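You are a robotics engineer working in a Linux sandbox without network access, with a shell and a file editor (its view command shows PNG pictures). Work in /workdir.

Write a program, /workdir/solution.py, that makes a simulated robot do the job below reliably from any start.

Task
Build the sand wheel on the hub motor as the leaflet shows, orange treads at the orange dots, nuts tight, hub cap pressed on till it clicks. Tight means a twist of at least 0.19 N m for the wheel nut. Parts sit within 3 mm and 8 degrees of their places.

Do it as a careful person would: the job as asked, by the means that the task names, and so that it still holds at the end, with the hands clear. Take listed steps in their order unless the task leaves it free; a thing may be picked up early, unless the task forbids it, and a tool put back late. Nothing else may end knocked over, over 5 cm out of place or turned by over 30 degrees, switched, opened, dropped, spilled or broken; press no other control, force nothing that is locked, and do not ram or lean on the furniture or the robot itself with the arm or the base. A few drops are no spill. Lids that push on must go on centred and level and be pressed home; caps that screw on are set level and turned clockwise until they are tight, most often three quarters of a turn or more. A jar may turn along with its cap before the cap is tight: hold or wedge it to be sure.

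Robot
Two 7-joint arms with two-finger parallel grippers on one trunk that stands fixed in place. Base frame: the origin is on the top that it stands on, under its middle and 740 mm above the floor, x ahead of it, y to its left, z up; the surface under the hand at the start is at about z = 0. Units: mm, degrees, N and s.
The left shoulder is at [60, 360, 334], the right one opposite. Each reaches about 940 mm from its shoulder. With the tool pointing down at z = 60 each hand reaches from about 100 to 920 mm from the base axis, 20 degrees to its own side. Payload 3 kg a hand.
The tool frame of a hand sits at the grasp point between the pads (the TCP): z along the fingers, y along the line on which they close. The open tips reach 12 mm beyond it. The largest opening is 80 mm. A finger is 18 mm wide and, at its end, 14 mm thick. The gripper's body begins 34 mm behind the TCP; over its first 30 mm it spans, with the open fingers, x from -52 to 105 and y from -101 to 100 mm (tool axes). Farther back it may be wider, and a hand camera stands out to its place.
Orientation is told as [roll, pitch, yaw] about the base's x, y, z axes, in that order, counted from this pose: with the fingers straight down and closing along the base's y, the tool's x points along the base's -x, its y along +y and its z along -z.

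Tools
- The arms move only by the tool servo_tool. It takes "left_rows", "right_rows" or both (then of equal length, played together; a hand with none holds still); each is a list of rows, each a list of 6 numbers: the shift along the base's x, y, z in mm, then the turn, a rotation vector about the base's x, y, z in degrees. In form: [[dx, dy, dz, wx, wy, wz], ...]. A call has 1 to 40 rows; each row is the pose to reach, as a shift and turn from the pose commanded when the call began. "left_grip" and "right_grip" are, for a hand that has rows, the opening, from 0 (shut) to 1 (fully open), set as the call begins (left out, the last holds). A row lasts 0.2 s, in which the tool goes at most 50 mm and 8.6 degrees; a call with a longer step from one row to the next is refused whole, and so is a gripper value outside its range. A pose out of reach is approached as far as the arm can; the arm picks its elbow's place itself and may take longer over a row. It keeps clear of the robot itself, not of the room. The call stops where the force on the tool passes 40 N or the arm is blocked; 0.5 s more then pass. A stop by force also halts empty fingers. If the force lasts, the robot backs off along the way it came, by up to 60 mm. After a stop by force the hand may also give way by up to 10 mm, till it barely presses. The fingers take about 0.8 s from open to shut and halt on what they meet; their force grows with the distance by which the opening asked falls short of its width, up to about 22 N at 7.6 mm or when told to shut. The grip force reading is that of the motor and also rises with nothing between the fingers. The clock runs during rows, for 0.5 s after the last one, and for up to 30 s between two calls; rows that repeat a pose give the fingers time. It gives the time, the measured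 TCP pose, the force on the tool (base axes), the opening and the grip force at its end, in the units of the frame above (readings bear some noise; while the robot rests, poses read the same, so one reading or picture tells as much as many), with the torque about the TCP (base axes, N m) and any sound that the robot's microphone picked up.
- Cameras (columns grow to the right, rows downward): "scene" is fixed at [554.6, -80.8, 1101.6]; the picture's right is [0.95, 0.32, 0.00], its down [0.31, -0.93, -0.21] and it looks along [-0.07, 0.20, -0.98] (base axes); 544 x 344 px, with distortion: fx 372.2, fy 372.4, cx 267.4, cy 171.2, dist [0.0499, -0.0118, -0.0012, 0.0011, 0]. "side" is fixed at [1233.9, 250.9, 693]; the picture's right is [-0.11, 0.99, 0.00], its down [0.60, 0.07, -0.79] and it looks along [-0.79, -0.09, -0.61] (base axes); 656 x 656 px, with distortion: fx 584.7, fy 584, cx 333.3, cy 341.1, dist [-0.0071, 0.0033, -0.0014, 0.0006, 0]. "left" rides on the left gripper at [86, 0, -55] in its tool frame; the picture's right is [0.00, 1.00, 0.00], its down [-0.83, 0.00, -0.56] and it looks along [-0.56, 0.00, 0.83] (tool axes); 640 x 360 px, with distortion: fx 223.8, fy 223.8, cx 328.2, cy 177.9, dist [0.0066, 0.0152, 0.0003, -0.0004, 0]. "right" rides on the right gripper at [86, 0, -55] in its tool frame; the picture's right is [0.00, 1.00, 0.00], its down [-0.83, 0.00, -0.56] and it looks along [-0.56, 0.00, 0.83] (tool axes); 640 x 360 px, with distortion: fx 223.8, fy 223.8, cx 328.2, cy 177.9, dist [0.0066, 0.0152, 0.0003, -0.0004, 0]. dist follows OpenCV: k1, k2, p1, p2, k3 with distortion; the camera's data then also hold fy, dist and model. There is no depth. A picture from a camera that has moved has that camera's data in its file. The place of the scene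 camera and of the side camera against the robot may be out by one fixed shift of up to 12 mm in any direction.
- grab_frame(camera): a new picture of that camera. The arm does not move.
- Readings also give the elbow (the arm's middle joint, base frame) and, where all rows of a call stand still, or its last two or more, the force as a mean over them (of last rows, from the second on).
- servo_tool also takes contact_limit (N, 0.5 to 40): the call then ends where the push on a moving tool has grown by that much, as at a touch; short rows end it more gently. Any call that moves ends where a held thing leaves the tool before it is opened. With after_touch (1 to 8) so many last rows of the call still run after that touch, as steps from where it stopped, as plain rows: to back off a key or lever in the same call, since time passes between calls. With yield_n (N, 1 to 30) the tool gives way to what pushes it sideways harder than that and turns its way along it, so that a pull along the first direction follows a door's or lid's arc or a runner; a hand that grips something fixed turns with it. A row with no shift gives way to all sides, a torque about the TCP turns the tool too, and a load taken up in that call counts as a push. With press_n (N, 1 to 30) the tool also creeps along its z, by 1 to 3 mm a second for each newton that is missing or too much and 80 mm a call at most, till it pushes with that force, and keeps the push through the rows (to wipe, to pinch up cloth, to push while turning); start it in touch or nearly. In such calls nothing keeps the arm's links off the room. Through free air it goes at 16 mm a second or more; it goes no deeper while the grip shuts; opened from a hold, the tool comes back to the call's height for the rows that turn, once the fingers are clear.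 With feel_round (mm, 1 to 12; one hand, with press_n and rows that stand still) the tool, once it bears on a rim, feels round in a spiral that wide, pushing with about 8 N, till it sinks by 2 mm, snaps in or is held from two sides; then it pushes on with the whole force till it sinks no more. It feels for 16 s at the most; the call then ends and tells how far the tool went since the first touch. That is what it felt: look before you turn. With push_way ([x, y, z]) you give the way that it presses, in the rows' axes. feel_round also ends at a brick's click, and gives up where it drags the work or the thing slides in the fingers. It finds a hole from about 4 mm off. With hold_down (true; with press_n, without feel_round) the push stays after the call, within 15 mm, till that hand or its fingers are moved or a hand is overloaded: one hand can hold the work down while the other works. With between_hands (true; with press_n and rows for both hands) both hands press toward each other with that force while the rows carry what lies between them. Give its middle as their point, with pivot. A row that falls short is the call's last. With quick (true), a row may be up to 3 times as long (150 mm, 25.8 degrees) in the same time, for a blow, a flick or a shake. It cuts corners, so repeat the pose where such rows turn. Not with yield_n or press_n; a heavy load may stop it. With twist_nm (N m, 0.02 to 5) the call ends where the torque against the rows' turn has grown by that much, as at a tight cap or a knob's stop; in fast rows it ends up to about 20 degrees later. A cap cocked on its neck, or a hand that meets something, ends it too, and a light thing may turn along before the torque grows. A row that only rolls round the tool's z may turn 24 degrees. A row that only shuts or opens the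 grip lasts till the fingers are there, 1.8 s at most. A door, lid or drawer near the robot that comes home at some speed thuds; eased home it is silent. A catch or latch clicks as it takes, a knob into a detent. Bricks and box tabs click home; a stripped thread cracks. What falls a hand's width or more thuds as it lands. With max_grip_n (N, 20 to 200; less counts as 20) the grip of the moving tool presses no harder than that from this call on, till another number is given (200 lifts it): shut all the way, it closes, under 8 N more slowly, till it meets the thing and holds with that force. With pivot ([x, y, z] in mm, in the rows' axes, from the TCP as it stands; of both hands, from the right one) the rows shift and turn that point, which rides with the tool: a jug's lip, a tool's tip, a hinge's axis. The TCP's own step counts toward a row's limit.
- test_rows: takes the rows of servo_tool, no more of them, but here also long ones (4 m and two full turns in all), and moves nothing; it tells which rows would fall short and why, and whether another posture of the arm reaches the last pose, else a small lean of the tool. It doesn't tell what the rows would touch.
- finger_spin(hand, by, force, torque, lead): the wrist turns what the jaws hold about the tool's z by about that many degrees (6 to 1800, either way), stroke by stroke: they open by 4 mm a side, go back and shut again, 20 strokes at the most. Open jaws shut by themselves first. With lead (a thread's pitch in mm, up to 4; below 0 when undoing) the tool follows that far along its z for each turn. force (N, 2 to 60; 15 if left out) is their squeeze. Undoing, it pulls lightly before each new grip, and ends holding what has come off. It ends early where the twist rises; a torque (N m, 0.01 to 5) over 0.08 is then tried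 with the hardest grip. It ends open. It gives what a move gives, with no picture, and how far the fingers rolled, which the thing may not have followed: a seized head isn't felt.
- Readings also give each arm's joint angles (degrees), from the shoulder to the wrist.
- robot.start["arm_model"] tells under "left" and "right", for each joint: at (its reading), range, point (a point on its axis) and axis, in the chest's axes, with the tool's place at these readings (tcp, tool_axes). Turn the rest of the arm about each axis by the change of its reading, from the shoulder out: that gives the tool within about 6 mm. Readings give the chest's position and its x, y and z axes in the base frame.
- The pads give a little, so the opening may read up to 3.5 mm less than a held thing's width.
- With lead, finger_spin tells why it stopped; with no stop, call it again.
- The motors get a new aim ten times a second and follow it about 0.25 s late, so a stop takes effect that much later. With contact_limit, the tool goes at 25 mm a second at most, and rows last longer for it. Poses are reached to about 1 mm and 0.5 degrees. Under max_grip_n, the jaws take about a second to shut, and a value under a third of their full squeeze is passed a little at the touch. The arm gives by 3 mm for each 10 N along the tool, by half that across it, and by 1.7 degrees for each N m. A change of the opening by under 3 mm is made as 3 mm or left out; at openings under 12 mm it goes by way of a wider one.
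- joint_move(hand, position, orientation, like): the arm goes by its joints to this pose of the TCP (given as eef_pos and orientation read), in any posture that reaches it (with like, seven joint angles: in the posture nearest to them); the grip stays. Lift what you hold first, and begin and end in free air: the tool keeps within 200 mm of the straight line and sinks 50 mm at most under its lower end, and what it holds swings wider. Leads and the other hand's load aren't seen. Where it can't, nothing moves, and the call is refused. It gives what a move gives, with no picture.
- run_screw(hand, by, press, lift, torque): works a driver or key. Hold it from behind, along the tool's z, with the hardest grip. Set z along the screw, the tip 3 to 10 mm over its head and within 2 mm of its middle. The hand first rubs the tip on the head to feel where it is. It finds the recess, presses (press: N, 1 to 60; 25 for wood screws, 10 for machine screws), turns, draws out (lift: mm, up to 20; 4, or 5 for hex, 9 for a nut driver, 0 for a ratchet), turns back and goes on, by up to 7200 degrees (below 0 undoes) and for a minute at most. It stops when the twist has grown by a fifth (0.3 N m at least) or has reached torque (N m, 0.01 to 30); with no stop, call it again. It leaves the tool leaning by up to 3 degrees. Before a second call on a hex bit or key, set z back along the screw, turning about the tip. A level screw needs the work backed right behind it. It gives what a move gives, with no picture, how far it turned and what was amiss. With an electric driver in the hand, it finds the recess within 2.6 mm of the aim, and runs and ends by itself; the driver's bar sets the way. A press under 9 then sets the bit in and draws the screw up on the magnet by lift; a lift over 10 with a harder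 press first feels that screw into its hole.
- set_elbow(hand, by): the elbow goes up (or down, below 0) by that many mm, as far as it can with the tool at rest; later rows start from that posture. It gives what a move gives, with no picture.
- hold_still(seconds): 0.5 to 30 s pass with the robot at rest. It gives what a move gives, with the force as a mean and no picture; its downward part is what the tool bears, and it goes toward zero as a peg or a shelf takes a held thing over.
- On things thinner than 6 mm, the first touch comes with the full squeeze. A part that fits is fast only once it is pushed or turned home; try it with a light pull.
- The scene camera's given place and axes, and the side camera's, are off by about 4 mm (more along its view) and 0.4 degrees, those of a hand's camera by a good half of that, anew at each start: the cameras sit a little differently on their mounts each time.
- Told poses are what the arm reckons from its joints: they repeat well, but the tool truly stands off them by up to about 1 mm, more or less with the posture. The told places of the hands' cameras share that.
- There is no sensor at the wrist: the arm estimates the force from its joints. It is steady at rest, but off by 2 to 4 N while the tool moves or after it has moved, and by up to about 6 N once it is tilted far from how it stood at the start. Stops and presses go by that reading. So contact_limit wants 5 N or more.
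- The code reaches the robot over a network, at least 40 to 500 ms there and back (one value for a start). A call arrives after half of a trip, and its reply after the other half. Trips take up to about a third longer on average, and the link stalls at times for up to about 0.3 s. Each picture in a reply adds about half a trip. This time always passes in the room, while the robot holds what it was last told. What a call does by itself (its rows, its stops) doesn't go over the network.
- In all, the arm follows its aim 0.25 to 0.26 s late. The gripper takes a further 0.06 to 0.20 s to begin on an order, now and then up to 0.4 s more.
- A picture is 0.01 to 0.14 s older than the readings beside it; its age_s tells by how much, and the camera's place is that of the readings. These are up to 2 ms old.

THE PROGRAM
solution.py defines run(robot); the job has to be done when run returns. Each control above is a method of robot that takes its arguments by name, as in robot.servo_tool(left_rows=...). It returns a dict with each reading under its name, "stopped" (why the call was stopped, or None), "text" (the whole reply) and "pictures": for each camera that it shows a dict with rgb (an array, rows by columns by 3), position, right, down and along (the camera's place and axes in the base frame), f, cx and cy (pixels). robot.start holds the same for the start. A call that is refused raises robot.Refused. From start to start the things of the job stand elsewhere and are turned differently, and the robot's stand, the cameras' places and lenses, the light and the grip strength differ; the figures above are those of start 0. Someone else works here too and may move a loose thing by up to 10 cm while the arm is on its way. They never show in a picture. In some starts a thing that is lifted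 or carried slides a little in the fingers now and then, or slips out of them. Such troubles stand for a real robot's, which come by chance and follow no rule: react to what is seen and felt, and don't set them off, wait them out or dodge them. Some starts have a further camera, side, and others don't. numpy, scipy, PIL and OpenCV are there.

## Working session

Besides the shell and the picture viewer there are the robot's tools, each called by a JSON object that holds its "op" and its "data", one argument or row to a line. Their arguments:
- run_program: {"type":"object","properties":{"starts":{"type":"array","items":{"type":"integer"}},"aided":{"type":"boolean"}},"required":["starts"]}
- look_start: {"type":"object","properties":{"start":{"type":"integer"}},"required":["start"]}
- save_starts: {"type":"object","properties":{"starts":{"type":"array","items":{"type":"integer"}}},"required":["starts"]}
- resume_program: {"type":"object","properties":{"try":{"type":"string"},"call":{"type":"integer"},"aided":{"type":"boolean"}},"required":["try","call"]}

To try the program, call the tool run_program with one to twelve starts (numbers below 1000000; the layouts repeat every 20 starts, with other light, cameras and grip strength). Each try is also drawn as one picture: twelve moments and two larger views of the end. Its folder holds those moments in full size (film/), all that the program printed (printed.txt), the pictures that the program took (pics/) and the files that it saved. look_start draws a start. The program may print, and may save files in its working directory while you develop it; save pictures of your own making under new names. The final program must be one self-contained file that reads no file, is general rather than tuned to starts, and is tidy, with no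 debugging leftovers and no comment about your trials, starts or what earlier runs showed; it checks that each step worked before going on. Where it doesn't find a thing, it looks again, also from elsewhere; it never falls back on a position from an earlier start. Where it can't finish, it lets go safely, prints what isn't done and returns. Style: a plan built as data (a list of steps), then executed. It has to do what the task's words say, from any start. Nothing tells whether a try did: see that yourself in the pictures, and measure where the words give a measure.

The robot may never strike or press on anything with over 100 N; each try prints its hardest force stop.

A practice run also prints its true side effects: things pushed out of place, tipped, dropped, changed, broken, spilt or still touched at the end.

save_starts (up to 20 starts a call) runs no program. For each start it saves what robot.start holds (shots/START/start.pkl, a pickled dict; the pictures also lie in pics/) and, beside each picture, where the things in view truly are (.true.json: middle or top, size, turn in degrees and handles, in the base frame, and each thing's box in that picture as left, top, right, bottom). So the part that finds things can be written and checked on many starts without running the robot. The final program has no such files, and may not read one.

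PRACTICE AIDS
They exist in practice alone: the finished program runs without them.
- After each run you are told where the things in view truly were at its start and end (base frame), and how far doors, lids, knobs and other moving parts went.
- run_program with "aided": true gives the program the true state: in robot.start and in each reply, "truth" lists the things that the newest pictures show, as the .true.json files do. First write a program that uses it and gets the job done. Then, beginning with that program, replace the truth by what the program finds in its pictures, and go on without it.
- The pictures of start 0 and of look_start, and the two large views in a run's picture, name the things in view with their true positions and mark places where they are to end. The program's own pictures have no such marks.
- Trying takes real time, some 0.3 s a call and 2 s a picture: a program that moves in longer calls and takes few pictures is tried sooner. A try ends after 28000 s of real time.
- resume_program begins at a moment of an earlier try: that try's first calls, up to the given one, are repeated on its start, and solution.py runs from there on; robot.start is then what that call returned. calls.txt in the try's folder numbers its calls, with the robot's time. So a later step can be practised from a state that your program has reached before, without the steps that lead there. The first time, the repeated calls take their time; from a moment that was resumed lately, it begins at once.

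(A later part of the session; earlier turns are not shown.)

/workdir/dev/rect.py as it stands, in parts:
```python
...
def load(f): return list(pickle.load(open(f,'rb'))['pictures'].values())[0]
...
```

```bash
cd /workdir && cat src/c_view.py src/d_find.py
```

```text
# ---------------------------------------------------------------- pictures

class Mount:
    """What is learnt of a hand's camera."""

    def __init__(self):
        self.error = np.eye(4)      # how it really sits, from where it is told to be
        self.offset = np.zeros(3)   # the shift that makes this arm agree with the other one
        self.greys = []             # the colours in which it has shown the grey board


def sample(image, uv):
    """The image at these (column, row) places, of any array form."""
    flat = np.asarray(uv, np.float32).reshape(-1, 2)
    padded = np.zeros((len(flat) // 1000 + 1, 1000, 2), np.float32)
    padded.reshape(-1, 2)[:len(flat)] = flat
    values = cv2.remap(image, padded, None, cv2.INTER_LINEAR, borderMode=cv2.BORDER_REPLICATE)
    values = values.reshape(-1, *image.shape[2:])[:len(flat)]
    return values.reshape(uv.shape[:-1] + image.shape[2:]).astype(np.float32)


def plainness(change, level):
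    """How plain a change of colour is at this brightness, from 0 to 1."""
    return change / (change + 4 + 0.07 * level)


class View:
    """A picture without distortion, with its camera's pose."""

    def __init__(self, picture, mount, tool, gap):
        self.f, self.centre = picture["f"], np.array([picture["cx"], picture["cy"]])
        lens = np.array([[self.f, 0, picture["cx"]], [0, self.f, picture["cy"]], [0, 0, 1]])
        real = lens.copy()
        real[1, 1] = picture.get("fy", self.f)
        self.size = np.array(picture["rgb"].shape[1::-1])
        maps = cv2.initUndistortRectifyMap(real, np.array(picture.get("dist", np.zeros(5)), float),
                                           None, lens, tuple(self.size), cv2.CV_32FC1)
        flat = cv2.remap(picture["rgb"], *maps, cv2.INTER_CUBIC, borderMode=cv2.BORDER_REPLICATE)
        self.rgb = cv2.GaussianBlur(flat, (0, 0), 0.6)
        self.told = frame(picture["position"] + mount.offset, picture["along"], picture["down"])
        self.mount, self.tints = mount, None
        self.screens = moved(tool, gripper(round(gap)).solids[:2])
        self.clear = np.ones(self.rgb.shape[:2], np.uint8)
        for block in finger_blocks(gap):
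            shade = self.outline(apply(tool, block))
            cv2.fillConvexPoly(self.clear, shade, 0)
            cv2.polylines(self.clear, [shade], True, 0, 12)

    @property
    def pose(self):
        return self.told @ self.mount.error

    @property
    def eye(self):
        return self.pose[:3, 3]

    def project(self, points):
        local = apply(inv(self.pose), points)
        return local[..., :2] / np.maximum(local[..., 2:], 1.0) * self.f + self.centre

    def outline(self, corners):
        return cv2.convexHull(self.project(corners).round().astype(np.int32))

    def inside(self, uv, border=3):
        return ((uv > border) & (uv < self.size - 1 - border)).all(-1)

    def edge_offsets(self, uv, normals, reach):
        """Along each normal: how many pixels off the likeliest edge is, and how plain it is."""
        steps = np.arange(-np.ceil(reach) - 2, np.ceil(reach) + 2.1, 0.5)
        line = uv[:, None] + steps[:, None] * normals[:, None]
        beside = normals[:, None, ::-1] * [-1.2, 1.2]
        colours = sum(sample(self.rgb, line + k * beside) for k in (-1, 0, 1)) / 3
        change = np.linalg.norm(colours[:, 2:] - colours[:, :-2], axis=2)
        plain = plainness(change, colours[:, 1:-1].mean(2))
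        peak = (change[:, 1:-1] >= change[:, :-2]) & (change[:, 1:-1] > change[:, 2:])
        merit = peak * plain[:, 1:-1] ** 2 * np.exp(-0.5 * (steps[2:-2] / reach) ** 2)
        rows, best = np.arange(len(uv)), merit.argmax(1) + 1
        before, top, after = (change[rows, best + k] for k in (-1, 0, 1))
        fine = np.clip(0.5 * (before - after) / np.minimum(before - 2 * top + after, -1e-6), -1, 1)
        return steps[best + 1] + 0.5 * fine, plain[rows, best] * (merit.max(1) > 0)

    def match(self, shape, pose, reach, screens=()):
        """The shape's visible edge points, their normals in the picture and the edges found."""
        eye = self.eye
        shown = shape.seen(apply(inv(pose), eye))
        points = apply(pose, shape.points[shown])
        uv = self.project(points)
        along = self.project(points + 0.5 * shape.tangents[shown] @ pose[:3, :3].T) - uv
        scale = self.f / np.linalg.norm(points - eye, axis=1)
        keep = self.inside(uv) & (np.linalg.norm(along, axis=1) > 0.12 * scale)
        keep &= ~hidden(self.screens, points, eye) & ~hidden(screens, points, eye)
        normals = unit(along[keep])[:, ::-1] * [-1, 1]
        if not keep.any():
            return points[keep], normals, np.zeros(0), np.zeros(0)
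        return points[keep], normals, *self.edge_offsets(uv[keep], normals, reach)

    def slopes(self, points, normals):
        """Pixels along each normal for each mm that its point moves, in the camera's axes."""
        local = apply(inv(self.pose), points)
        depth = local[:, 2:]
        return local, np.c_[normals, -np.sum(normals * local[:, :2], 1) / depth[:, 0]] * self.f / depth


def fit(shape, pose, views, reaches=(5, 3, 2, 1.5, 1, 1), give=(30, 30), screens=(), mount=None):
    """Shift and turn a shape until its edges lie on those in the views.

    give holds how far (mm, degrees) it is expected to stray, as two numbers or as a covariance.
    With mount, the seat of the views' camera is fitted along with it.
    Returns the pose and the share of its edges that were found there."""
    start = pose
    spread = np.diag(np.repeat(give, 3) ** 2.0) if np.ndim(give) == 1 else give
    stiff = np.linalg.inv(block_diag(spread, np.diag(np.repeat((2.5, 0.3) if mount else (1e-4, 1e-4), 3) ** 2)))
    for reach in reaches:
        slopes, offsets, weights = [], [], []
        for view in views:
            points, normals, offset, plain = view.match(shape, pose, reach, screens)
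            local, own = view.slopes(points, normals)
            pull = own @ view.pose[:3, :3].T
            slopes.append(np.c_[pull, np.radians(np.cross(points - pose[:3, 3], pull)),
                                -own, -np.radians(np.cross(local, own))])
            offsets.append(offset)
            weights.append(plain ** 2)
        slope, offset, weight = (np.concatenate(x) for x in (slopes, offsets, weights))
        strayed = np.r_[between(start, pose), between(np.eye(4), mount.error if mount else np.eye(4))]
        step = np.zeros(12)
        for _ in range(3):
            trust = 0.3 * weight / (1 + ((offset - slope @ step) / (0.5 * reach)) ** 2) / reach ** 2
            step = np.linalg.solve(slope.T * trust @ slope + stiff, slope.T * trust @ offset - stiff @ strayed)
        pose = stepped(pose, step[:6])
        if mount:
            mount.error = stepped(mount.error, step[6:])
    found = np.sqrt(weight) * np.exp(-0.5 * ((offset - slope @ step) / 0.8) ** 2)
    return pose, found.sum() / (len(found) + 10)


# ---------------------------------------------------------------- finding things

ORANGE, BLACK, RED, BRASS, BLUE = range(5)
CELL = 3.0
TINTED = (0.72, 0.55)   # in what share of the views a cell has to be tinted: first strictly, then allowing for glare
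SURE, PLAIN = 0.3, 0.42     # the scores from which a fitted part is believed, and is beyond doubt


def ramp(value, none, full):
    return np.clip((value - none) / (full - none), 0, 1)


def board_grey(view, board, top):
    """The colour that the grey board has in the light and shade at each pixel."""
    small = cv2.resize(view.rgb.astype(np.float32), None, fx=0.25, fy=0.25, interpolation=cv2.INTER_AREA)
    u, v = np.meshgrid(np.arange(1.5, view.size[0], 4), np.arange(1.5, view.size[1], 4))
    rays = np.stack([u - view.centre[0], v - view.centre[1], 0 * u + view.f], -1) @ view.pose[:3, :3].T
    places = view.eye + rays * (top - view.eye[2]) / np.minimum(rays[..., 2:], -1e-6)
    neutral = (np.ptp(small, axis=2) < 0.3 * small.max(2)) & (view.clear[::4, ::4] > 0)
    on_board = neutral & (outside(board, places) < 1)
    grey = usual = np.median(view.mount.greys or [np.full(3, 125.0)], axis=0)
    if on_board.sum() > 100:
        grey = np.percentile(small[on_board], 60, axis=0)
        view.mount.greys.append(grey)
        grey = grey * np.clip(grey.mean(), 0.65 * usual.mean(), 1.3 * usual.mean()) / grey.mean()
    lit, light = small.mean(2) / grey.mean(), np.ones_like(u)
    for _ in range(3):
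        plain = on_board & (lit > 0.68 * light) & (lit < 1.4)
        light = (ndimage.gaussian_filter(lit * plain, 4) + 0.02) / (ndimage.gaussian_filter(1.0 * plain, 4) + 0.02)
    return (cv2.resize(np.minimum(light, 1.1), tuple(view.size))[..., None] * grey).astype(np.float32)


def tints(view, board, top):
    """For each pixel, how orange, black, red, brassy and blue it is, from 0 to 255."""
    r, g, b = np.moveaxis(view.rgb / board_grey(view, board, top) + 0.02, 2, 0)
    warm, yellow, bright = np.log(r / g), np.log(g / b), np.maximum(r, np.maximum(g, b))
    orange = ramp(warm, 0.27, 0.4) * ramp(yellow / np.maximum(warm, 0.1), 0.55, 0.8)
    red = ramp(warm, 0.45, 0.7) * ramp(yellow / np.maximum(warm, 0.1), 0.7, 0.5)
    black = ramp(bright, 0.75, 0.55) * ramp(np.abs(r - g), 0.12, 0.07) * ramp(np.abs(g - b), 0.2, 0.12)
    brass = ramp(yellow, 0.35, 0.55) * ramp(warm, 0.45, 0.3) * ramp(warm, -0.2, -0.08)
    blue = ramp(warm + yellow, -0.15, -0.35)
    return (255 * np.dstack([orange, black, red, brass, blue])).astype(np.uint8)


def find_discs(view, radius, height, most=4):
    """The likeliest middles of level discs of this size."""
    xs, ys = np.arange(0, 1000, 2.0), np.arange(-300, 400, 2.0)
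    uv = view.project(np.stack([*np.meshgrid(xs, ys), np.full((len(ys), len(xs)), height)], -1))
    flat = sample(view.rgb, uv)
    dx, dy = cv2.Sobel(flat, cv2.CV_32F, 1, 0), cv2.Sobel(flat, cv2.CV_32F, 0, 1)
    norm = ((dx * dx + dy * dy).sum(2) + 3000) / np.maximum(view.inside(uv), 1e-6)
    span = np.arange(-radius // 2 - 5, radius // 2 + 6) * 2.0
    x, y = np.meshgrid(span, span)
    ring, twice = np.exp(-0.5 * ((np.hypot(x, y) - radius) / 2.5) ** 2), 2 * np.arctan2(y, x)
    votes = (cv2.filter2D((dx * dx - dy * dy).sum(2) / norm, -1, ring * np.cos(twice))
             + cv2.filter2D(2 * (dx * dy).sum(2) / norm, -1, ring * np.sin(twice)))
    rows, columns = np.nonzero(votes == ndimage.maximum_filter(votes, 15))
    best = np.argsort(-votes[rows, columns])[:most]
    return np.c_[xs[columns[best]], ys[rows[best]], np.full(len(best), height)]


def find_level(shape, radius, height, view, headings=range(0, 120, 10)):
    """Poses and scores, best first, of a rim or of the motor standing level."""
    found = []
    for middle in find_discs(view, radius, height):
        guesses = [fit(shape, shift(*middle) @ turn(z=a), [view], (4, 2, 1), level(4, 5)) for a in headings]
        found.append(fit(shape, max(guesses, key=lambda guess: guess[1])[0], [view], give=level(4, 5, 4)))
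    return sorted(found, key=lambda guess: -guess[1])


def level(slide, swing, rise=1.5, lean=0.7):
    """How a thing that rests on a level face may stray."""
    return np.diag(np.array([slide, slide, rise, lean, lean, swing], float) ** 2)


class Hull:
    """The cells of a box of space that show in each tint from wherever they are seen."""

    def __init__(self, views, low, high, taken):
        self.low = np.array(low, float)
        form = np.ceil((np.array(high) - self.low) / CELL).astype(int)
        self.cells = np.moveaxis(np.indices(form, np.float32), 0, -1) * np.float32(CELL) + np.float32(low)
        self.shares = np.zeros((*form, 4), np.float16)
        for first in range(0, form[0], 20):
            self.shares[first:first + 20] = self.vote(views, self.cells[first:first + 20])
        self.fill(min(TINTED))
        self.drop(taken)
        self.shares[~self.filled] = 0

    @staticmethod
    def vote(views, cells):
        """Each cell's share of each tint, over the views that show it; near ones count more."""
        votes, weight = np.zeros((*cells.shape[:3], 4)), np.zeros(cells.shape[:3])
        count = np.zeros(cells.shape[:3], int)
        for view in views:
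            uv = view.project(cells)
            shown = view.inside(uv)
            shown[shown] = sample(view.clear, uv[shown]) > 0.5
            near = 1e4 / np.sum((cells[shown] - view.eye) ** 2, 1)
            votes[shown] += near[:, None] * sample(view.tints, uv[shown])[:, :BLUE] / 255
            weight[shown] += near
            count += shown
        return votes / (weight[..., None] + 1e-9) * (count >= min(3, len(views)))[..., None]

    def fill(self, least):
        self.filled = self.shares.sum(3) > least

    def of(self, kind):
        """The filled cells that have this kind's tints."""
        return self.filled & (self.shares[..., list(kind.tints)].sum(3) > 0.5)

    def drop(self, covers):
        cells = self.cells[self.filled]
        self.filled[self.filled] = ~np.concatenate([covers(some) for some in np.array_split(cells, 12)])

    def seed(self, kind):
        """The middle of the densest lump of this kind's tint, and its bulk against the kind's."""
        cells = (self.filled & (self.shares[..., kind.tints[0]] > 0.5)).astype(np.float32)
        spread = 0.45 * kind.shape.radius / CELL
        lump = (ndimage.gaussian_filter(cells, spread, mode="constant")
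                - ndimage.gaussian_filter(cells, 2 * spread, mode="constant", truncate=2.5))
        peak = np.unravel_index(lump.argmax(), lump.shape)
        whole = kind.shape.density(spread * CELL) - kind.shape.density(2 * spread * CELL)
        return self.cells[peak].astype(float), lump[peak] / whole

    def settle(self, kind, seed, floor=None):
        """Poses near the seed, best first, in which the shape lies snugly within the hull.

        With the height of a floor, only poses in which it rests on that."""
        first = np.maximum(((seed - self.low) / CELL).astype(int) - 22, 0)
        cells = np.pad(self.of(kind)[tuple(slice(i, i + 45) for i in first)], 4)
        depth = ndimage.distance_transform_edt(~cells) - ndimage.distance_transform_edt(cells)
        depth = ndimage.gaussian_filter(CELL * (depth - 0.5 * np.sign(depth)), 0.6)
        fields = np.stack([depth, *np.gradient(depth, CELL)], -1)
        ups = [up for up in itertools.product((-1, 0, 1), repeat=3) if any(up)]
        if floor is not None:
            ups = [up for up, _ in kind.shape.rests]
        spins = np.array([(turn(z=a) @ inv(frame(np.zeros(3), up, [0.3, 0.5, 0.81])))[:3, :3]
                          for up in ups for a in range(0, 360, 30)])
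        places, damping = np.tile(seed, (len(spins), 1)), np.repeat([1.0, 0.1], 3)
        if floor is not None:
            places[:, 2] = floor - (kind.shape.corners @ spins[:, 2].T).min(0)
            damping[2:5] = 1e6
        for _ in range(14):
            arms = kind.shape.corners @ spins.transpose(0, 2, 1)
            index = (arms + places[:, None] - self.low) / CELL - first + 4
            nearest = np.clip(np.round(index).astype(int), 0, np.array(depth.shape) - 1)
            values = fields[nearest[..., 0], nearest[..., 1], nearest[..., 2]]
            normal = values[..., 1:]
            off = values[..., 0] + CELL * np.sum(normal * (index - nearest), 2)
            trust = np.where(off > 0, 1.0, 0.35) / (1 + (off / 4) ** 2)
            slope = np.concatenate([normal, np.radians(np.cross(arms, normal))], 2)
            weighted = (slope * trust[..., None]).transpose(0, 2, 1)
            step = -np.linalg.solve(weighted @ slope + np.diag(damping), weighted @ off[..., None])[..., 0]
            places += step[:, :3]
            spins = Rotation.from_rotvec(step[:, 3:], degrees=True).as_matrix() @ spins
        poses = np.tile(np.eye(4), (len(spins), 1, 1))
        poses[:, :3, :3], poses[:, :3, 3] = spins, places
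        cost = (np.where(off > 0, 1.0, 0.35) * np.log1p((off / 2.5) ** 2)).mean(1)
        best = []
        for i in np.argsort(cost + 9 * (np.linalg.norm(places - seed, axis=1) > 0.7 * kind.shape.radius)):
            if len(best) < len(spins) // 8 and all(kind.shape.differs(poses[i], other) > 7 for other in best):
                best.append(poses[i])
        return best


def tint_share(kind, pose, views, screens=()):
    """How much of the shape's skin shows in the tints that it has."""
    if not kind.tints:
        return 1.0
    shape, right, total = kind.shape, 0.0, 5.0
    for view in views:
        points = apply(pose, shape.skin)
        uv = view.project(points)
        shown = view.inside(uv) & ~hidden(shape.solids, shape.skin, apply(inv(pose), view.eye), 2.5)
        shown &= (sample(view.clear, uv) > 0.5) & ~hidden(screens, points, view.eye)
        tint = np.where(shape.skin[shown, 2] < 0, kind.tints[-1], kind.tints[0])
        right += sample(view.tints, uv[shown])[np.arange(len(tint)), tint].sum() / 255
        total += len(tint)
    return right / total


def nearest_views(views, place, most=5):
    showing = [v for v in views if v.inside(v.project(place), 10) and sample(v.clear, v.project(place)) > 0.5]
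    return sorted(showing, key=lambda view: np.linalg.norm(view.eye - place))[:most]


def clutter(shape, pose, views):
    """How much the views show of edges within the shape's outline where it has none."""
    found = [np.zeros(1)]
    for view in views:
        covered = np.zeros_like(view.clear)
        for block in shape.blocks:
            cv2.fillConvexPoly(covered, view.outline(apply(pose, block)), 1)
        uv = np.argwhere(covered & view.clear)[:, ::-1]
        edges = view.project(apply(pose, shape.points[shape.seen(apply(inv(pose), view.eye))]))
        uv = uv[view.inside(uv) & (cKDTree(edges).query(uv)[0] > 2.2)]
        change = np.linalg.norm([sample(view.rgb, uv + d) - sample(view.rgb, uv - d) for d in np.eye(2)], axis=(0, 2))
        found.append(plainness(change / 2, sample(view.rgb, uv).mean(1)) ** 2)
    return np.concatenate(found).mean()


def identify(kind, guesses, views, screens, doubt=0.0):
    """The pose, near one of the guesses, that agrees best with the views, and its score.

    While the score is under doubt, the turned-over poses that look much the same are tried too."""
    shape, views = kind.shape, nearest_views(views, guesses[0][:3, 3], 6)

    def best_of(poses):
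        for number, reaches, most in ((3, (4, 2, 1.2), 8), (6, (3, 2, 1.5, 1), 2), (6, (2, 1.5, 1, 1), 1)):
            fitted = [fit(shape, pose, views[:number], reaches, (4, 6), screens) for pose in poses]
            scores = [score * tint_share(kind, pose, views[:number], screens) for pose, score in fitted]
            poses = [fitted[i][0] for i in np.argsort(scores)[::-1][:most]]
        return poses[0], max(scores)

    if not views:
        return guesses[0], 0.0
    pose, score = best_of(guesses)
    while shape.twins and 0.1 < score < doubt:
        twin, rival = best_of([pose @ twin for twin in shape.twins])
        if rival - clutter(shape, twin, views) < score - clutter(shape, pose, views) + 0.01:
            break
        pose, score = twin, rival
    return pose, score


def find_parts(wanted, views, low, high, taken, screens, floor):
    """Up to the wanted number of each kind within a box of space, as (kind, pose)."""
    if not wanted:
        return []
    hull, found, wanted = Hull(views, low, high, taken), [], dict(wanted)
    for least, kind in itertools.product(TINTED, wanted):
        hull.fill(least)
        for other, place in found:
            hull.drop(lambda cells: outside(moved(place, other.shape.solids), cells) < (4 if other is kind else 6))
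        for _ in range(2 * wanted[kind] + 3 if wanted[kind] else 0):
            seed, bulk = hull.seed(kind)
            if bulk < 0.3 or not wanted[kind]:
                break
            guesses = hull.settle(kind, seed, floor(seed)) + hull.settle(kind, seed)
            pose, score = identify(kind, guesses, views, screens, doubt=1.0)
            hull.drop(lambda cells: np.linalg.norm(cells - seed, axis=1) < 0.5 * kind.shape.radius)
            if score > SURE + 0.05 and outside(screens, apply(pose, kind.shape.skin)).min() > -3:
                found.append((kind, pose))
                wanted[kind] -= 1
                screens = np.concatenate([screens, moved(pose, kind.shape.solids)])
                hull.drop(lambda cells: outside(moved(pose, kind.shape.solids), cells) < 4)
    return found
```

```bash
cd /workdir && for s in 40 45 48 49; do echo == $s; grep -n -i "trouble\|finger_spin\|HEARD\|STOP" runs/023_start$s/log.txt | cut -c1-190; done
```

```text
== 40
97: 226   417 the black tread stopped 10 mm over its seat [cpu 121 real 750]
100: 232   427    STOP servo_tool stopped in row 2 (right hand): it sank and bears again, or is held from two sides; the commanded pose is now the measured one
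127: 286   539 the black tread stopped 11 mm over its seat [cpu 139 real 895]
169: 396   787    finger_spin 780.0 None
171: 411   864    finger_spin 780.0 None
173: 426   948    STOP finger_spin the twist at the wrist rose to the torque asked for
174: 426   948    finger_spin 616.0 the twist at the wrist rose to the torque asked for
188: 464  1070    finger_spin 780.0 None
190: 470  1129    finger_spin 780.0 None
192: 485  1212    STOP finger_spin the twist at the wrist rose to the torque asked for
193: 485  1212    finger_spin 615.0 the twist at the wrist rose to the torque asked for
196: 490  1220   trouble: the wheel nut at [164. 155.  23.] is not as it was seen before [cpu 165 real 1816]
216: 551  1387    finger_spin 780.0 None
218: 566  1465    finger_spin 780.0 None
220: 581  1541    STOP finger_spin the twist at the wrist rose to the torque asked for
221: 581  1541    finger_spin 639.0 the twist at the wrist rose to the torque asked for
224: 598  1597    STOP finger_spin the twist at the wrist rose to the torque asked for
225: 598  1597    finger_spin 155.0 the twist at the wrist rose to the torque asked for
228: 615  1651    STOP finger_spin the twist at the wrist rose to the torque asked for
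229: 615  1651    finger_spin 165.0 the twist at the wrist rose to the torque asked for
232: 632  1691    STOP finger_spin the twist at the wrist rose to the torque asked for
233: 632  1691    finger_spin 1.0 the twist at the wrist rose to the torque asked for
246: 658  1738    HEARD snap
== 45
87: 208   348 the black tread stopped 10 mm over its seat [cpu 125 real 688]
91: 214   363    STOP servo_tool stopped in row 2 (left hand): it sank and bears again, or is held from two sides; the commanded pose is now the measured one
110: 249   425    STOP servo_tool stopped in row 5 (right hand): the held thing left the tool; the commanded pose is now the measured one
111: 250   426   trouble: the black tread slipped out of the right hand at [296.  88.  99.] [cpu 138 real 805]
161: 340   594 the black tread stopped 10 mm over its seat [cpu 171 real 994]
190: 402   695 the wheel nut stopped 9 mm over its seat [cpu 185 real 1113]
194: 408   707    STOP servo_tool stopped in row 2 (right hand): it sank and bears again, or is held from two sides; the commanded pose is now the measured one
199: 427   788    finger_spin 780.0 None
201: 442   865    finger_spin 780.0 None
203: 457   941    STOP finger_spin the twist at the wrist rose to the torque asked for
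204: 457   941    finger_spin 617.0 the twist at the wrist rose to the torque asked for
220: 494  1052    finger_spin 780.0 None
222: 500  1113    finger_spin 780.0 None
224: 506  1180    STOP finger_spin the twist at the wrist rose to the torque asked for
225: 506  1180    finger_spin 657.0 the twist at the wrist rose to the torque asked for
240: 544  1288    finger_spin 780.0 None
242: 559  1365    finger_spin 780.0 None
244: 574  1448    STOP finger_spin the twist at the wrist rose to the torque asked for
245: 574  1448    finger_spin 632.0 the twist at the wrist rose to the torque asked for
248: 591  1565    STOP finger_spin the twist at the wrist rose to the torque asked for
249: 591  1565    finger_spin 699.0 the twist at the wrist rose to the torque asked for
252: 608  1608    STOP finger_spin the twist at the wrist rose to the torque asked for
253: 608  1608    finger_spin 62.0 the twist at the wrist rose to the torque asked for
256: 625  1695    finger_spin 780.0 None
258: 631  1768    finger_spin 780.0 None
260: 646  1843    STOP finger_spin the twist at the wrist rose to the torque asked for
261: 646  1843    finger_spin 415.0 the twist at the wrist rose to the torque asked for
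305: 721  1948    HEARD snap
== 48
63: 157   251   trouble: the orange tread was shut in [cpu 98 real 560]
107: 256   428 the black tread stopped 7 mm over its seat [cpu 127 real 762]
110: 262   437    STOP servo_tool stopped in row 2 (right hand): it sank and bears again, or is held from two sides; the commanded pose is now the measured one
142: 330   553   trouble: the hands found no way to pass the black tread on [cpu 141 real 908]
155: 357   596 the black tread stopped 10 mm over its seat [cpu 143 real 960]
158: 363   604    STOP servo_tool stopped in row 2 (right hand): it sank and bears again, or is held from two sides; the commanded pose is now the measured one
167: 378   625   trouble: the hands found no way to pass the black tread on [cpu 145 real 997]
217: 495   869    finger_spin 780.0 None
219: 501   929    finger_spin 780.0 None
221: 507   987    STOP finger_spin the twist at the wrist rose to the torque asked for
222: 507   987    finger_spin 606.0 the twist at the wrist rose to the torque asked for
224: 513  1047    STOP finger_spin the twist at the wrist rose to the torque asked for
225: 513  1047    finger_spin 453.0 the twist at the wrist rose to the torque asked for
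240: 551  1156    finger_spin 780.0 None
242: 566  1231    finger_spin 780.0 None
244: 581  1313    STOP finger_spin the twist at the wrist rose to the torque asked for
245: 581  1313    finger_spin 683.0 the twist at the wrist rose to the torque asked for
260: 619  1419    finger_spin 780.0 None
262: 625  1478    finger_spin 780.0 None
264: 640  1552    STOP finger_spin it turns too hard, or the strokes slip, at about 0.28 N m
265: 640  1552    finger_spin 616.0 it turns too hard, or the strokes slip, at about 0.28 N m
268: 648  1605    STOP finger_spin the twist at the wrist rose to the torque asked for
269: 648  1605    finger_spin 353.0 the twist at the wrist rose to the torque asked for
272: 665  1669    STOP finger_spin the twist at the wrist rose to the torque asked for
273: 665  1669    finger_spin 381.0 the twist at the wrist rose to the torque asked for
276: 673  1735    STOP finger_spin the twist at the wrist rose to the torque asked for
277: 673  1735    finger_spin 555.0 the twist at the wrist rose to the torque asked for
295: 703  1778    HEARD snap
== 49
67: 163   263   trouble: the hands found no way to pass the orange tread on [cpu 108 real 588]
91: 212   351 the black tread stopped 8 mm over its seat [cpu 117 real 685]
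94: 218   358    STOP servo_tool stopped in row 2 (left hand): it sank and bears again, or is held from two sides; the commanded pose is now the measured one
108: 242   409 the black tread stopped 9 mm over its seat [cpu 130 real 771]
144: 322   553   trouble: the black tread at [726. 113.  25.] is not as it was seen before [cpu 146 real 946]
160: 354   598 the black tread stopped 10 mm over its seat [cpu 150 real 999]
175: 378   630   trouble: the hands found no way to pass the black tread on [cpu 152 real 1035]
189: 405   669 the black tread stopped 9 mm over its seat [cpu 156 real 1084]
221: 493   858    finger_spin 780.0 None
223: 508   932    finger_spin 780.0 None
225: 523  1013    STOP finger_spin the twist at the wrist rose to the torque asked for
226: 523  1013    finger_spin 606.0 the twist at the wrist rose to the torque asked for
241: 561  1119    finger_spin 780.0 None
243: 576  1193    finger_spin 780.0 None
245: 591  1266    STOP finger_spin the twist at the wrist rose to the torque asked for
246: 591  1266    finger_spin 606.0 the twist at the wrist rose to the torque asked for
262: 628  1371    finger_spin 780.0 None
264: 643  1446    finger_spin 780.0 None
266: 658  1519    STOP finger_spin the twist at the wrist rose to the torque asked for
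267: 658  1519    finger_spin 668.0 the twist at the wrist rose to the torque asked for
270: 675  1588    STOP finger_spin the twist at the wrist rose to the torque asked for
271: 675  1588    finger_spin 319.0 the twist at the wrist rose to the torque asked for
274: 692  1680    STOP finger_spin the twist at the wrist rose to the torque asked for
275: 692  1680    finger_spin 365.0 the twist at the wrist rose to the torque asked for
278: 709  1748    STOP finger_spin the twist at the wrist rose to the torque asked for
279: 709  1748    finger_spin 253.0 the twist at the wrist rose to the torque asked for
295: 740  1794    HEARD snap
```

```bash
cd /workdir && for s in 43 59 54 56; do echo == $s; grep -n -i "trouble" runs/023_start$s/log.txt | cut -c1-190; done
```

```text
== 43
130: 307   507   trouble: the hands found no way to pass the black tread on [cpu 138 real 866]
162: 361   601   trouble: the hands found no way to pass the black tread on [cpu 153 real 1024]
224: 536  1067   trouble: the wheel nut at [277. 128.  23.] is not as it was seen before [cpu 182 real 1658]
310: 812  1914   trouble: the right hand stopped 8 mm short at the hub cap [cpu 254 real 2810]
327: 827  1914   trouble: no hand can take the hub cap at [138. 247.  13.] [cpu 263 real 2828]
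335: 833  1914   trouble: no hand can take the hub cap at [138. 247.  13.] [cpu 272 real 2842]
== 59
133: 300   532   trouble: the hands found no way to pass the black tread on [cpu 147 real 902]
153: 332   597   trouble: the black tread has slid too far in the fingers to be seated [cpu 163 real 1000]
187: 413   760   trouble: the hands found no way to pass the black tread on [cpu 185 real 1169]
324: 765  2080   trouble: no hand can take the hub cap at [ 84. 235.  12.] [cpu 231 real 3094]
332: 771  2080   trouble: no hand can take the hub cap at [ 84. 235.  12.] [cpu 236 real 3104]
340: 777  2080   trouble: no hand can take the hub cap at [ 84. 235.  12.] [cpu 241 real 3114]
== 54
35: 106   198   trouble: the slotted rim slipped out of the right hand at [558.  12. 154.] [cpu 91 real 486]
78: 187   366   trouble: the orange tread at [539. 131.  34.] is not as it was seen before [cpu 160 real 696]
131: 302   598   trouble: the black tread at [555.  98.  37.] is not as it was seen before [cpu 185 real 931]
152: 356   732   trouble: the hands found no way to pass the black tread on [cpu 217 real 1057]
195: 401   769   trouble: the right hand has no way back to its side [cpu 224 real 1093]
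203: 408   775   trouble: the right hand has no way back to its side [cpu 226 real 1098]
== 56
73: 159   305   trouble: the right hand did not get to [662.  50. 244.]: stopped in row 16 (right hand): the arm was blocked (forearm on something outside); the commanded pose is now the mea
90: 194   376   trouble: the orange tread has slid too far to be handed over [cpu 130 real 690]
105: 224   434   trouble: the right hand stopped 15 mm short at the orange tread [cpu 138 real 749]
111: 232   452   trouble: servo_tool was refused: row 1 steps farther than a row can; nothing moved [cpu 141 real 768]
130: 275   538   trouble: the right hand stopped 5 mm short at the orange tread [cpu 158 real 848]
140: 294   574   trouble: the orange tread slipped out of the left hand at [684. -70.  79.] [cpu 164 real 881]
```

```bash
cd /workdir && cat > dev/nuts.py <<'E'
import pickle,sys,numpy as np
for r in sys.argv[1:]:
    d=pickle.load(open(f'runs/{r}/dbg.pkl','rb')); print(r)
    seq={}
    for n,m in sorted(d['meta'].items()):
        for t in m['truth'] or []:
            if t['name'] in('wheel nut','outer rim','hub cap') and t['centre'][2]>110:
                k=(t['name'],tuple(np.round(np.array(t['centre'][:2])/25).astype(int)))
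                v=(t['centre'][2],t.get('yaw'))
                if not seq.get(k) or seq[k][-1][1:]!=v: seq.setdefault(k,[]).append((n,*v))
    for k,v in seq.items():
        if len(v)>2 or k[0]!='wheel nut': print('  ',k[0],' '.join(f'{n}:{z}/{y}' for n,z,y in v[-9:]))
print(t)
E
python3 dev/nuts.py 023_start45 023_start48 023_start59
```

```text
023_start45
   outer rim 373:174.0/-60.0 376:153.0/-60.0 382:122.0/-60.0 462:121.0/-60.0 529:121.0/-61.0 547:121.0/-60.0
   wheel nut 396:171.0/-72.0 412:139.0/-71.0 430:137.0/-130.0 445:135.0/168.0 462:133.0/-83.0 596:133.0/-98.0
   wheel nut 471:172.0/-86.0 474:151.0/-86.0 479:139.0/-88.0 547:133.0/-125.0 562:133.0/-124.0 613:133.0/-141.0
   wheel nut 497:137.0/-149.0 503:135.0/150.0 511:133.0/-124.0 529:133.0/-125.0
   wheel nut 520:172.0/-42.0 523:151.0/-42.0 529:139.0/-41.0 547:137.0/-103.0 562:135.0/-163.0 579:133.0/-75.0 628:133.0/-86.0 634:133.0/-89.0 666:133.0/-90.0
   hub cap 685:215.0/146.0 696:214.0/146.0
   hub cap 699:175.0/159.0 702:154.0/159.0 708:140.0/159.0 729:139.0/159.0
023_start48
   outer rim 457:174.0/60.0 460:153.0/60.0 466:122.0/60.0 510:121.0/60.0
   wheel nut 480:172.0/-65.0 483:150.0/-65.0 489:139.0/-65.0 498:137.0/-127.0 504:135.0/173.0 510:133.0/-90.0 518:133.0/-107.0 653:133.0/-131.0
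   wheel nut 527:171.0/35.0 530:150.0/35.0 536:139.0/35.0 554:137.0/-24.0 569:135.0/-85.0 586:133.0/-4.0 653:133.0/-3.0 670:133.0/-5.0
   wheel nut 595:172.0/-26.0 598:151.0/-26.0 604:139.0/-27.0 622:137.0/-85.0 628:135.0/-146.0 645:133.0/-58.0 681:133.0/-62.0
   hub cap 690:175.0/47.0 693:154.0/58.0 699:140.0/58.0 711:139.0/58.0
023_start59
   outer rim 492:175.0/-12.0 495:153.0/-12.0 501:122.0/-12.0 574:121.0/-12.0
   wheel nut 515:170.0/92.0 518:150.0/92.0 524:139.0/92.0 542:137.0/32.0 557:135.0/-28.0 574:133.0/77.0 724:133.0/58.0 732:133.0/55.0
   wheel nut 586:151.0/100.0 689:133.0/65.0 740:133.0/56.0
   wheel nut 592:139.0/99.0 610:137.0/39.0 625:135.0/-19.0 640:133.0/75.0 657:133.0/65.0
   wheel nut 680:171.0/-72.0 683:149.0/-72.0 689:139.0/-72.0 698:137.0/-130.0 704:135.0/167.0 710:133.0/-166.0 718:133.0/-177.0 746:133.0/171.0
{'name': 'hub motor', 'centre': [450.0, 10.0, 71.0], 'size': [130.0, 130.0, 120.0], 'yaw': 180.0, 'tilt': 0, 'foot_top_z': [11.0, 131.0]}
```

```bash
cd /workdir && sed -n 20,210p runs/023_start54/log.txt | cut -c1-200 | grep -v "^ *[0-9]* *[0-9]*       " | head -130
```

```text
  74   111 make room round the motor [cpu 87 real 419]
  79   150    see r  black tread 0.46 n1 d[ 0.3 -0.1 -0.   0.3 -0.2  0.1] terr [ 0.5 -0.7 -0.4] tilt 90/90
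  79   150    grip r black tread at [361.  74.  28.] w52 lean 0 gap+14 cost 4.9 spot [-2.4  0.  14. ] along [ 1. -0.  0.]
  82   157    got 50.7 off [-0.7  0.1 -0.2] F[1.0, -0.3, 1.9] j[ 47  30   6 128  -9  21  70]
  85   160    see rH black tread 0.47 n1 d[-0.1 -0.   0.2  0.3  0.  -0.2] terr [ 0.3 -0.1 -0.6] tilt 90/90
  85   160    SET_DOWN
  88   168    see rH black tread 0.53 n1 d[ 0.2 -0.2  0.1 -0.2  0.3 -0.1] terr [ 0.3  0.1 -0.4] tilt 90/90
  94   178    see r  black tread 0.57 n1 d[-0.2 -0.4 -0.4 -0.4  0.7  0.1] terr [ 1.   0.  -0.6] tilt 89/90
  94   178 put the slotted rim on the studs [cpu 90 real 468]
  97   184    see r  slotted rim 0.75 n1 d[-0.1 -0.2 -0.4  0.3 -0.2 -0. ] terr [ 0.5 -0.7 -1. ] tilt 0/0
  97   184    grip r slotted rim at [713. -39.  18.] w40 lean 0 gap+14 cost 1.3 spot [ 0.  0. 22.] along [ 0.  0. -1.]
 100   191    got 39.3 off [-0.4 -0.6  0. ] F[0.1, 0.8, 0.4] j[ 18  55  11  79 -12  47 -18]
 103   194    see rH slotted rim 0.61 n1 d[ 0.3 -0.1 -0.2  0.4 -0.2  0.6] terr [ 0.4 -1.  -1.3] tilt 0/0
 105   197    STOP servo_tool stopped in row 5 (right hand): the held thing left the tool; the commanded pose is now the measured one
 106   198   trouble: the slotted rim slipped out of the right hand at [558.  12. 154.] [cpu 91 real 486]
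 106   198 put the slotted rim on the studs [cpu 91 real 486]
 106   198    SEARCH
 121   223    stock 5 views [109, 112, 115, 118, 121] 58s missing {}
 124   258    see r  slotted rim 0.75 n1 d[-0.1  0.1 -0.3  0.4 -0.3  0.1] terr [ 0.8 -0.4 -1.3] tilt 4/3
 124   258    grip r slotted rim at [623.  -2.  23.] w40 lean 4 gap+14 cost 0.8 spot [ 0.  0. 22.] along [ 0.  0. -1.]
 127   265    got 39.3 off [-0.3 -0.6 -0.1] F[-1.6, -0.2, 2.9] j[ 22  44  10 101  -7  34  -8]
 130   268    see rH slotted rim 0.59 n1 d[ 0.3 -0.4 -0.2  0.   0.   0. ] terr [ 0.8 -0.  -1. ] tilt 4/3
 133   272    see rH slotted rim 0.43 n1 d[ 0.1  0.1 -2.8  0.8 -1.6  1.6] terr [ 0.1 -0.6 -0.3] tilt 2/0
 133   272    anchor [ 0.1 -0.   0.  -0.  -0.   0. ]
 136   276    see rH slotted rim 0.58 n1 d[-0.2 -0.3 -1.  -0.8  1.3  0. ] terr [ 0.4 -0.3 -1.3] tilt 1/2
 136   276    anchor [0. 0. 0. 0. 0. 0.]
 138   283    let go at [-0.5  0.5  3.6  0.1  0.3  0.1] F [-0.9, -0.9, -0.1]
 141   286    see r  slotted rim 0.68 n1 d[ 0.3 -0.2 -1.1  0.2 -0.3  0.1] terr [ 0.8 -0.5 -1.2] tilt 0/0
 141   286 put an orange tread in slot 1 [cpu 152 real 617]
 144   293    see r  orange tread 0.61 n1 d[ 0.1 -0.7  0.3  0.1  0.1  0. ] terr [ 0.8 -1.1  0.5] tilt 0/0
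 144   293    grip r orange tread at [688.  84.  45.] w52 lean 0 gap+14 cost 3.7 spot [ 4.6  0.  17. ] along [ 0.  0. -1.]
 147   300    got 52.2 off [ 0.  -0.1 -0. ] F[0.3, -1.7, 1.1] j[ 25  63  18  61 -19  58 -47]
 150   303    see rH orange tread 0.51 n1 d[ 0.3  0.4 -0.4 -0.4  0.6  0.2] terr [ 0.5 -0.9 -0.7] tilt 1/0
 153   306    see rH orange tread 0.53 n1 d[-0.1  0.5  0.  -0.  -0.2 -0.4] terr [ 0.7  0.2 -0.6] tilt 0/1
 153   306    anchor [-0.5  0.2 -0.  -0.   0.1  0. ]
 156   311    see rH orange tread 0.54 n1 d[ 0.1 -0.2  0.2 -0.1 -0.   0.1] terr [ 0.9 -0.  -0.4] tilt 0/1
 156   311    anchor [-0.4 -0.1  0.1 -0.   0.1  0. ]
 158   316    let go at [-0.1  0.5  1.3 -0.2  0.1  0.3] F [-1.0, -1.3, 6.7]
 161   320    see r  orange tread 0.59 n1 d[-0.6  0.4  0.8 -0.4  0.2  0.2] terr [ 0.8  0.3 -0.2] tilt 0/0
 161   320 put an orange tread in slot 4 [cpu 155 real 652]
 164   324    see r  orange tread 0.63 n1 d[ 0.3  0.  -0.2 -0.3  0.3 -0. ] terr [ 0.6  0.5 -0.3] tilt 0/0
 164   324    grip r orange tread at [214.  86.  45.] w52 lean 0 gap+14 cost 3.8 spot [ 4.6  0.  17. ] along [ 0.  0. -1.]
 167   331    got 52.2 off [ 0.3 -0.   0. ] F[0.8, -0.8, 2.2] j[ 42  22  25 140 -26  21  -1]
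 170   334    see rH orange tread 0.53 n1 d[ 0.2 -0.4  0.2 -0.5  0.2 -0.1] terr [ 0.6 -0.3 -0.4] tilt 1/0
 173   339    see rH orange tread 0.53 n1 d[-0.2 -0.5  0.7 -0.1 -0.   0. ] terr [0.2 0.3 0.1] tilt 0/0
 173   339    anchor [-0.4  0.4  0.6 -0.1  0.   0. ]
 176   344    see rH orange tread 0.52 n1 d[-0.3  0.3 -0.  -0.   0.1  0. ] terr [0.9 0.5 0.6] tilt 0/0
 176   344    anchor [-0.4  0.4  0.6 -0.1  0.   0.1]
 179   350    let go at [ 0.8  0.5  1.8 -0.1 -0.1  0.3] F [-1.0, -0.3, 1.4]
 182   354    see r  orange tread 0.59 n1 d[ 1.8  1.   2.9 -0.6  1.   0.2] terr [1.4 0.6 1.8] tilt 1/0
 182   354 put an orange tread in slot 7 [cpu 158 real 687]
 187   366    see l  orange tread 0.28 n1 d[  -0.1    0.5   -7.3 -165.6  -58.6    3.8] terr [1.  0.2 5.1] tilt 90/90
 187   366   trouble: the orange tread at [539. 131.  34.] is not as it was seen before [cpu 160 real 696]
 187   366 put an orange tread in slot 7 [cpu 160 real 696]
 187   366    SEARCH
 203   394    stock 5 views [190, 193, 196, 199, 203] 10s missing {}
 207   416    see l  orange tread 0.53 n1 d[-0.3  0.4 -0.5 -0.8  0.4 -0.2] terr [ 0.7  0.1 -0.7] tilt 90/90
 207   416    grip l orange tread at [538. 133.  28.] w57 lean 30 gap+7 cost 14.2 spot [-6.1 -3.5 -3.9] along [0.9 0.5 0. ]
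 210   423    got 57.3 off [-0.2 -0.4  0.2] F[-2.0, 1.1, -0.6] j[ 74  43 -50 130 105  48  53]
 213   426    see lH orange tread 0.59 n1 d[ 0.6 -0.1  0.6 -0.4 -0.3  0.3] terr [ 0.7  0.4 -0.6] tilt 90/90
 213   426    HAND_OVER
 216   435    see lH orange tread 0.55 n1 d[ 0.7  0.3  0.2 -0.5  0.3 -0.2] terr [-0.2 -0.5 -0.2] tilt 55/56
 219   440    see r  orange tread 0.58 n1 d[ 0.5 -0.9 -0.4  1.1 -0.4 -1.1] terr [ 0.3 -1.3 -0.7] tilt 56/56
 219   440    grip r orange tread at [642. 119. 215.] w52 lean 63 gap+14 cost 0.0 spot [ 6.1 -0.  16.6] along [-0.5  0.  -0.9]
 222   447    got 51.9 off [0.2 0.2 0.5] F[0.0, -1.4, 0.3] j[  0  48  37  86  48  52 -45]
 227   460    joint_move None None
 228   460    see rH orange tread 0.54 n1 d[-0.2 -0.3 -0.1 -0.4  0.4 -0.3] terr [ 0.  -1.5  0.2] tilt 56/56
 231   465    see rH orange tread 0.54 n1 d[-0.5 -0.2 -0.  -0.  -0.2  0.3] terr [ 0.9 -0.6 -0.3] tilt 0/1
 231   465    anchor [-0.6  0.8  0.1 -0.1  0.1 -0. ]
 234   470    see rH orange tread 0.56 n1 d[-0.2 -0.2  0.1 -0.1 -0.2  0.2] terr [ 0.2 -0.3  0.3] tilt 0/1
 234   470    anchor [-0.8  0.6  0.2 -0.2  0.1  0. ]
 236   475    let go at [ 0.7 -0.2  1.1 -0.1  0.3 -0.2] F [-1.7, -1.4, 8.4]
 239   479    see r  orange tread 0.60 n1 d[ 0.9 -0.3  1.  -0.   0.5 -0.7] terr [ 1.3 -0.7  0.1] tilt 0/0
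 239   479 put a black tread in slot 2 [cpu 173 real 806]
 242   489    see r  black tread 0.62 n1 d[-1.7 -0.1  2.2  0.1  1.4 -0.3] terr [-1.6  0.7  2. ] tilt 1/0
 242   489    grip r black tread at [128.  86.  47.] w26 lean 0 gap+14 cost 1.8 spot [ 5.1  0.  17. ] along [ 0.  0. -1.]
 245   496    got 25.5 off [-0.2 -0.  -0.4] F[-0.8, -0.6, 1.0] j[ 50  20  27 144 -27  20 101]
 248   499    see rH black tread 0.53 n1 d[-0.4  0.3 -0.9 -1.   0.2 -1.2] terr [-2.   0.4  0.5] tilt 1/1
 251   503    see rH black tread 0.52 n1 d[ 0.9  0.8 -1.1 -2.   1.  -2.4] terr [-1.1 -1.4  0.9] tilt 2/1
 251   503    anchor [-0.1  0.3 -0.2 -0.  -0.   0.1]
 254   508    see rH black tread 0.49 n1 d[-0.4 -0.5  0.1  0.5 -0.3 -0. ] terr [-1.7 -2.5  1.1] tilt 1/1
 254   508    anchor [-0.1  0.2 -0.3 -0.  -0.   0.1]
 257   513 the black tread stopped 10 mm over its seat [cpu 178 real 846]
 260   515    see rH black tread 0.46 n1 d[-0.1 -0.6  0.5  0.   0.2 -0.3] terr [-1.8 -2.9  2. ] tilt 0/1
 260   515    anchor [ 0.2  0.4 -0.  -0.  -0.  -0.3]
 263   523    STOP servo_tool stopped in row 2 (right hand): it sank and bears again, or is held from two sides; the commanded pose is now the measured one
 264   525    let go at [-1.5 -1.6  3.  -0.2  0.2 -0.3] F [1.5, 0.8, 3.0]
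 267   528    see r  black tread 0.50 n1 d[-0.7 -0.2  2.7  0.4  3.1  0.3] terr [-1.9 -1.2  1.5] tilt 3/0
 267   528 put a black tread in slot 3 [cpu 179 real 872]
 272   542    see l  black tread 0.52 n1 d[0.6 0.4 1.8 0.2 0.  0.1] terr [1.3 0.2 1.6] tilt 0/0
 272   542    grip l black tread at [771.  86.  46.] w26 lean 0 gap+14 cost 1.6 spot [ 5.1  0.  17. ] along [ 0.  0. -1.]
 275   549    got 25.8 off [ 0.6 -0.  -0.5] F[-1.3, 0.6, -1.2] j[   6   62   23   66  -25   57 -148]
 278   552    see lH black tread 0.49 n1 d[ 0.4  0.8 -0.6 -1.2 -0.1 -0.4] terr [1.6 0.5 0.2] tilt 1/1
 281   557    see lH black tread 0.51 n1 d[ 0.3  0.4  0.   1.1 -0.3  0.2] terr [0.8 1.4 0.1] tilt 1/0
 281   557    anchor [ 0.3  0.5  0.3 -0.1 -0.  -0.1]
 284   562    see lH black tread 0.47 n1 d[-0.2  0.2 -0.  -0.6  0.3  0.1] terr [0.1 1.  0.8] tilt 1/1
 284   562    anchor [ 0.   0.5  0.2 -0.1 -0.  -0.1]
 287   568    let go at [ 0.6  0.5  2.1 -0.1  0.1  0.2] F [0.5, 0.9, -0.2]
 290   571    see l  black tread 0.46 n1 d[ 0.9  1.2  4.9 -0.5  0.5  1.1] terr [0.2 2.  3.7] tilt 1/0
 299   586 put a black tread in slot 5 [cpu 183 real 922]
 302   598    see l  black tread 0.10 n1 d[-0.5  2.   1.4 -0.3  4.4  0.3] terr [  5.9 -15.2  12.5] tilt 41/90
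 302   598   trouble: the black tread at [555.  98.  37.] is not as it was seen before [cpu 185 real 931]
 302   598 put a black tread in slot 5 [cpu 185 real 931]
 302   598    SEARCH
 318   626    stock 5 views [305, 308, 311, 314, 318] 8s missing {}
 323   652    see r  black tread 0.54 n1 d[ 0.9  0.1  1.3  0.7 -0.1 -0.2] terr [2.4 0.4 0.4] tilt 90/90
 323   652    grip r black tread at [392. 266.  18.] w52 lean 15 gap+14 cost 6.6 spot [ -2.2   0.  -15.8] along [ 1.  -0.   0.3]
 326   659    got 51.0 off [-0.2 -0.4 -0.8] F[0.9, -0.4, 2.2] j[  39   67   31   66  -20   65 -127]
 329   662    see rH black tread 0.50 n1 d[-0.9 -0.6 -0.5 -0.3 -0.2 -0.4] terr [ 1.3  0.3 -0.1] tilt 90/90
 329   662    HAND_OVER
 332   667    see rH black tread 0.18 n1 d[-1.  -0.6 -0.3 -0.4 -0.1  0. ] terr [ 0.9 -1.1 -0.8] tilt 53/53
 332   667    see rH black tread 0.40 n60 d[  -0.     5.9   -4.8    1.2   89.  -156.4] terr [ 1.9 11.2 -2. ] tilt 112/53
 335   678    see rH black tread 0.35 n1 d[ 0.1  0.4  1.1 -1.1 -0.3  0.2] terr [-1.7 -3.8 -7.5] tilt 53/116
 335   678    see rH black tread 0.35 n60 d[ 0.1  0.4  1.1 -1.1 -0.3  0.2] terr [-1.7 -3.8 -7.5] tilt 53/116
 339   692    see rH black tread 0.51 n1 d[ 0.1 -1.2  5.  -9.4 -4.6  0.2] terr [ 2.4 -6.  -3.2] tilt 63/117
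 342   698    see rH black tread 0.54 n1 d[ 0.2 -0.1 -0.2 -0.2  0.1 -0.1] terr [ 2.3 -4.4 -5.4] tilt 35/145
 345   701    see rH black tread 0.51 n1 d[ 0.1  0.2  0.1  0.1  0.  -0. ] terr [ 1.8 -4.  -5. ] tilt 35/145
 349   715    see rH black tread 0.46 n1 d[ 1.  -0.7 -0.1  0.4  0.8 -0.2] terr [ 3.5 -6.4 -3.5] tilt 65/115
 352   718    see rH black tread 0.50 n1 d[-0.5  0.5  0.1 -0.2 -0.3  0.2] terr [ 2.  -5.6 -4.2] tilt 52/128
 356   732    see rH black tread 0.47 n1 d[ 0.   0.5 -1.6  2.   4.   4.9] terr [ 0.5 -4.7 -6.2] tilt 35/145
 356   732   trouble: the hands found no way to pass the black tread on [cpu 217 real 1057]
 356   732 put a black tread in slot 5 [cpu 217 real 1057]
 356   732    SET_DOWN
 359   742    see rH black tread 0.41 n1 d[   1.6   -2.     0.1    0.3   -1.6 -179.6] terr [ 2.  -2.   0.2] tilt 91/90
 359   742    see rH black tread 0.41 n60 d[   1.6   -2.     0.1    0.3   -1.6 -179.6] terr [ 2.  -2.   0.2] tilt 91/90
 364   755    see r  black tread 0.16 n1 d[  1.7  10.5 -12.7 177.3 -25.5  -3. ] terr [3.2 3.5 9.9] tilt 91/90
 364   755    SEARCH
 365   755    test right right hand would fall short: row 1, 2, 3, 4, 5, 6, 7, 8, 9, 10, 11, 12, 13, 14, 15, 16, 17, 18, 19, 20, 21, 22, 23, 24, 25 (row 1: joint 7 at its end (1 is at the shoulder); s
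 366   755    test right right hand would fall short: row 1, 2, 3, 4, 5, 6, 7, 8, 9, 10, 11, 12, 13, 14, 15, 16, 17, 18, 19, 20, 21, 22, 23, 24, 25 (row 1: joint 7 at its end (1 is at the shoulder); s
 367   755    test right right hand would fall short: row 1, 2, 3, 4, 5, 6, 7, 8, 9, 10, 11, 12, 13, 14, 15, 16, 17, 18, 19, 20, 21, 22, 23, 24 (row 1: joint 7 at its end (1 is at the shoulder); short
```

```bash
cd /workdir && ls runs/023_start48 | head -20; cat runs/023_start48/printed.txt | tail -20; python3 - <<'E'
import pickle
d=pickle.load(open('runs/023_start48/dbg.pkl','rb'))
m=d['meta'][max(d['meta'])]
for t in m['truth']: 
    if t['name'] in('wheel nut','hub cap','outer rim'): print(t)
E
grep -n "finger_spin" runs/023_start48/calls.txt | cut -c1-400 | tail -5
```

```text
calls.txt
dbg.pkl
film
film.png
log.txt
pics
printed.txt
solution.py
done 28/28 troubles 3 cpu 190 real 2819 MB 210
{'name': 'outer rim', 'centre': [450.0, 11.0, 121.0], 'size': [164.0, 164.0, 23.0], 'yaw': 60.0, 'tilt': 0, 'foot_top_z': [110.0, 133.0]}
{'name': 'wheel nut', 'centre': [450.0, 55.0, 133.0], 'size': [25.0, 25.0, 24.0], 'yaw': -131.0, 'tilt': 0, 'foot_top_z': [121.0, 145.0]}
{'name': 'wheel nut', 'centre': [412.0, -12.0, 133.0], 'size': [25.0, 25.0, 24.0], 'yaw': -5.0, 'tilt': 0, 'foot_top_z': [121.0, 145.0]}
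{'name': 'wheel nut', 'centre': [488.0, -11.0, 133.0], 'size': [25.0, 25.0, 24.0], 'yaw': -62.0, 'tilt': 0, 'foot_top_z': [121.0, 145.0]}
{'name': 'hub cap', 'centre': [450.0, 11.0, 139.0], 'size': [33.0, 33.0, 24.0], 'yaw': 58.0, 'tilt': 0, 'foot_top_z': [127.0, 151.0]}
625:625 1478.1 s finger_spin
640:640 1552.1 s finger_spin
648:648 1605.2 s finger_spin
665:665 1668.7 s finger_spin
673:673 1735.1 s finger_spin
```

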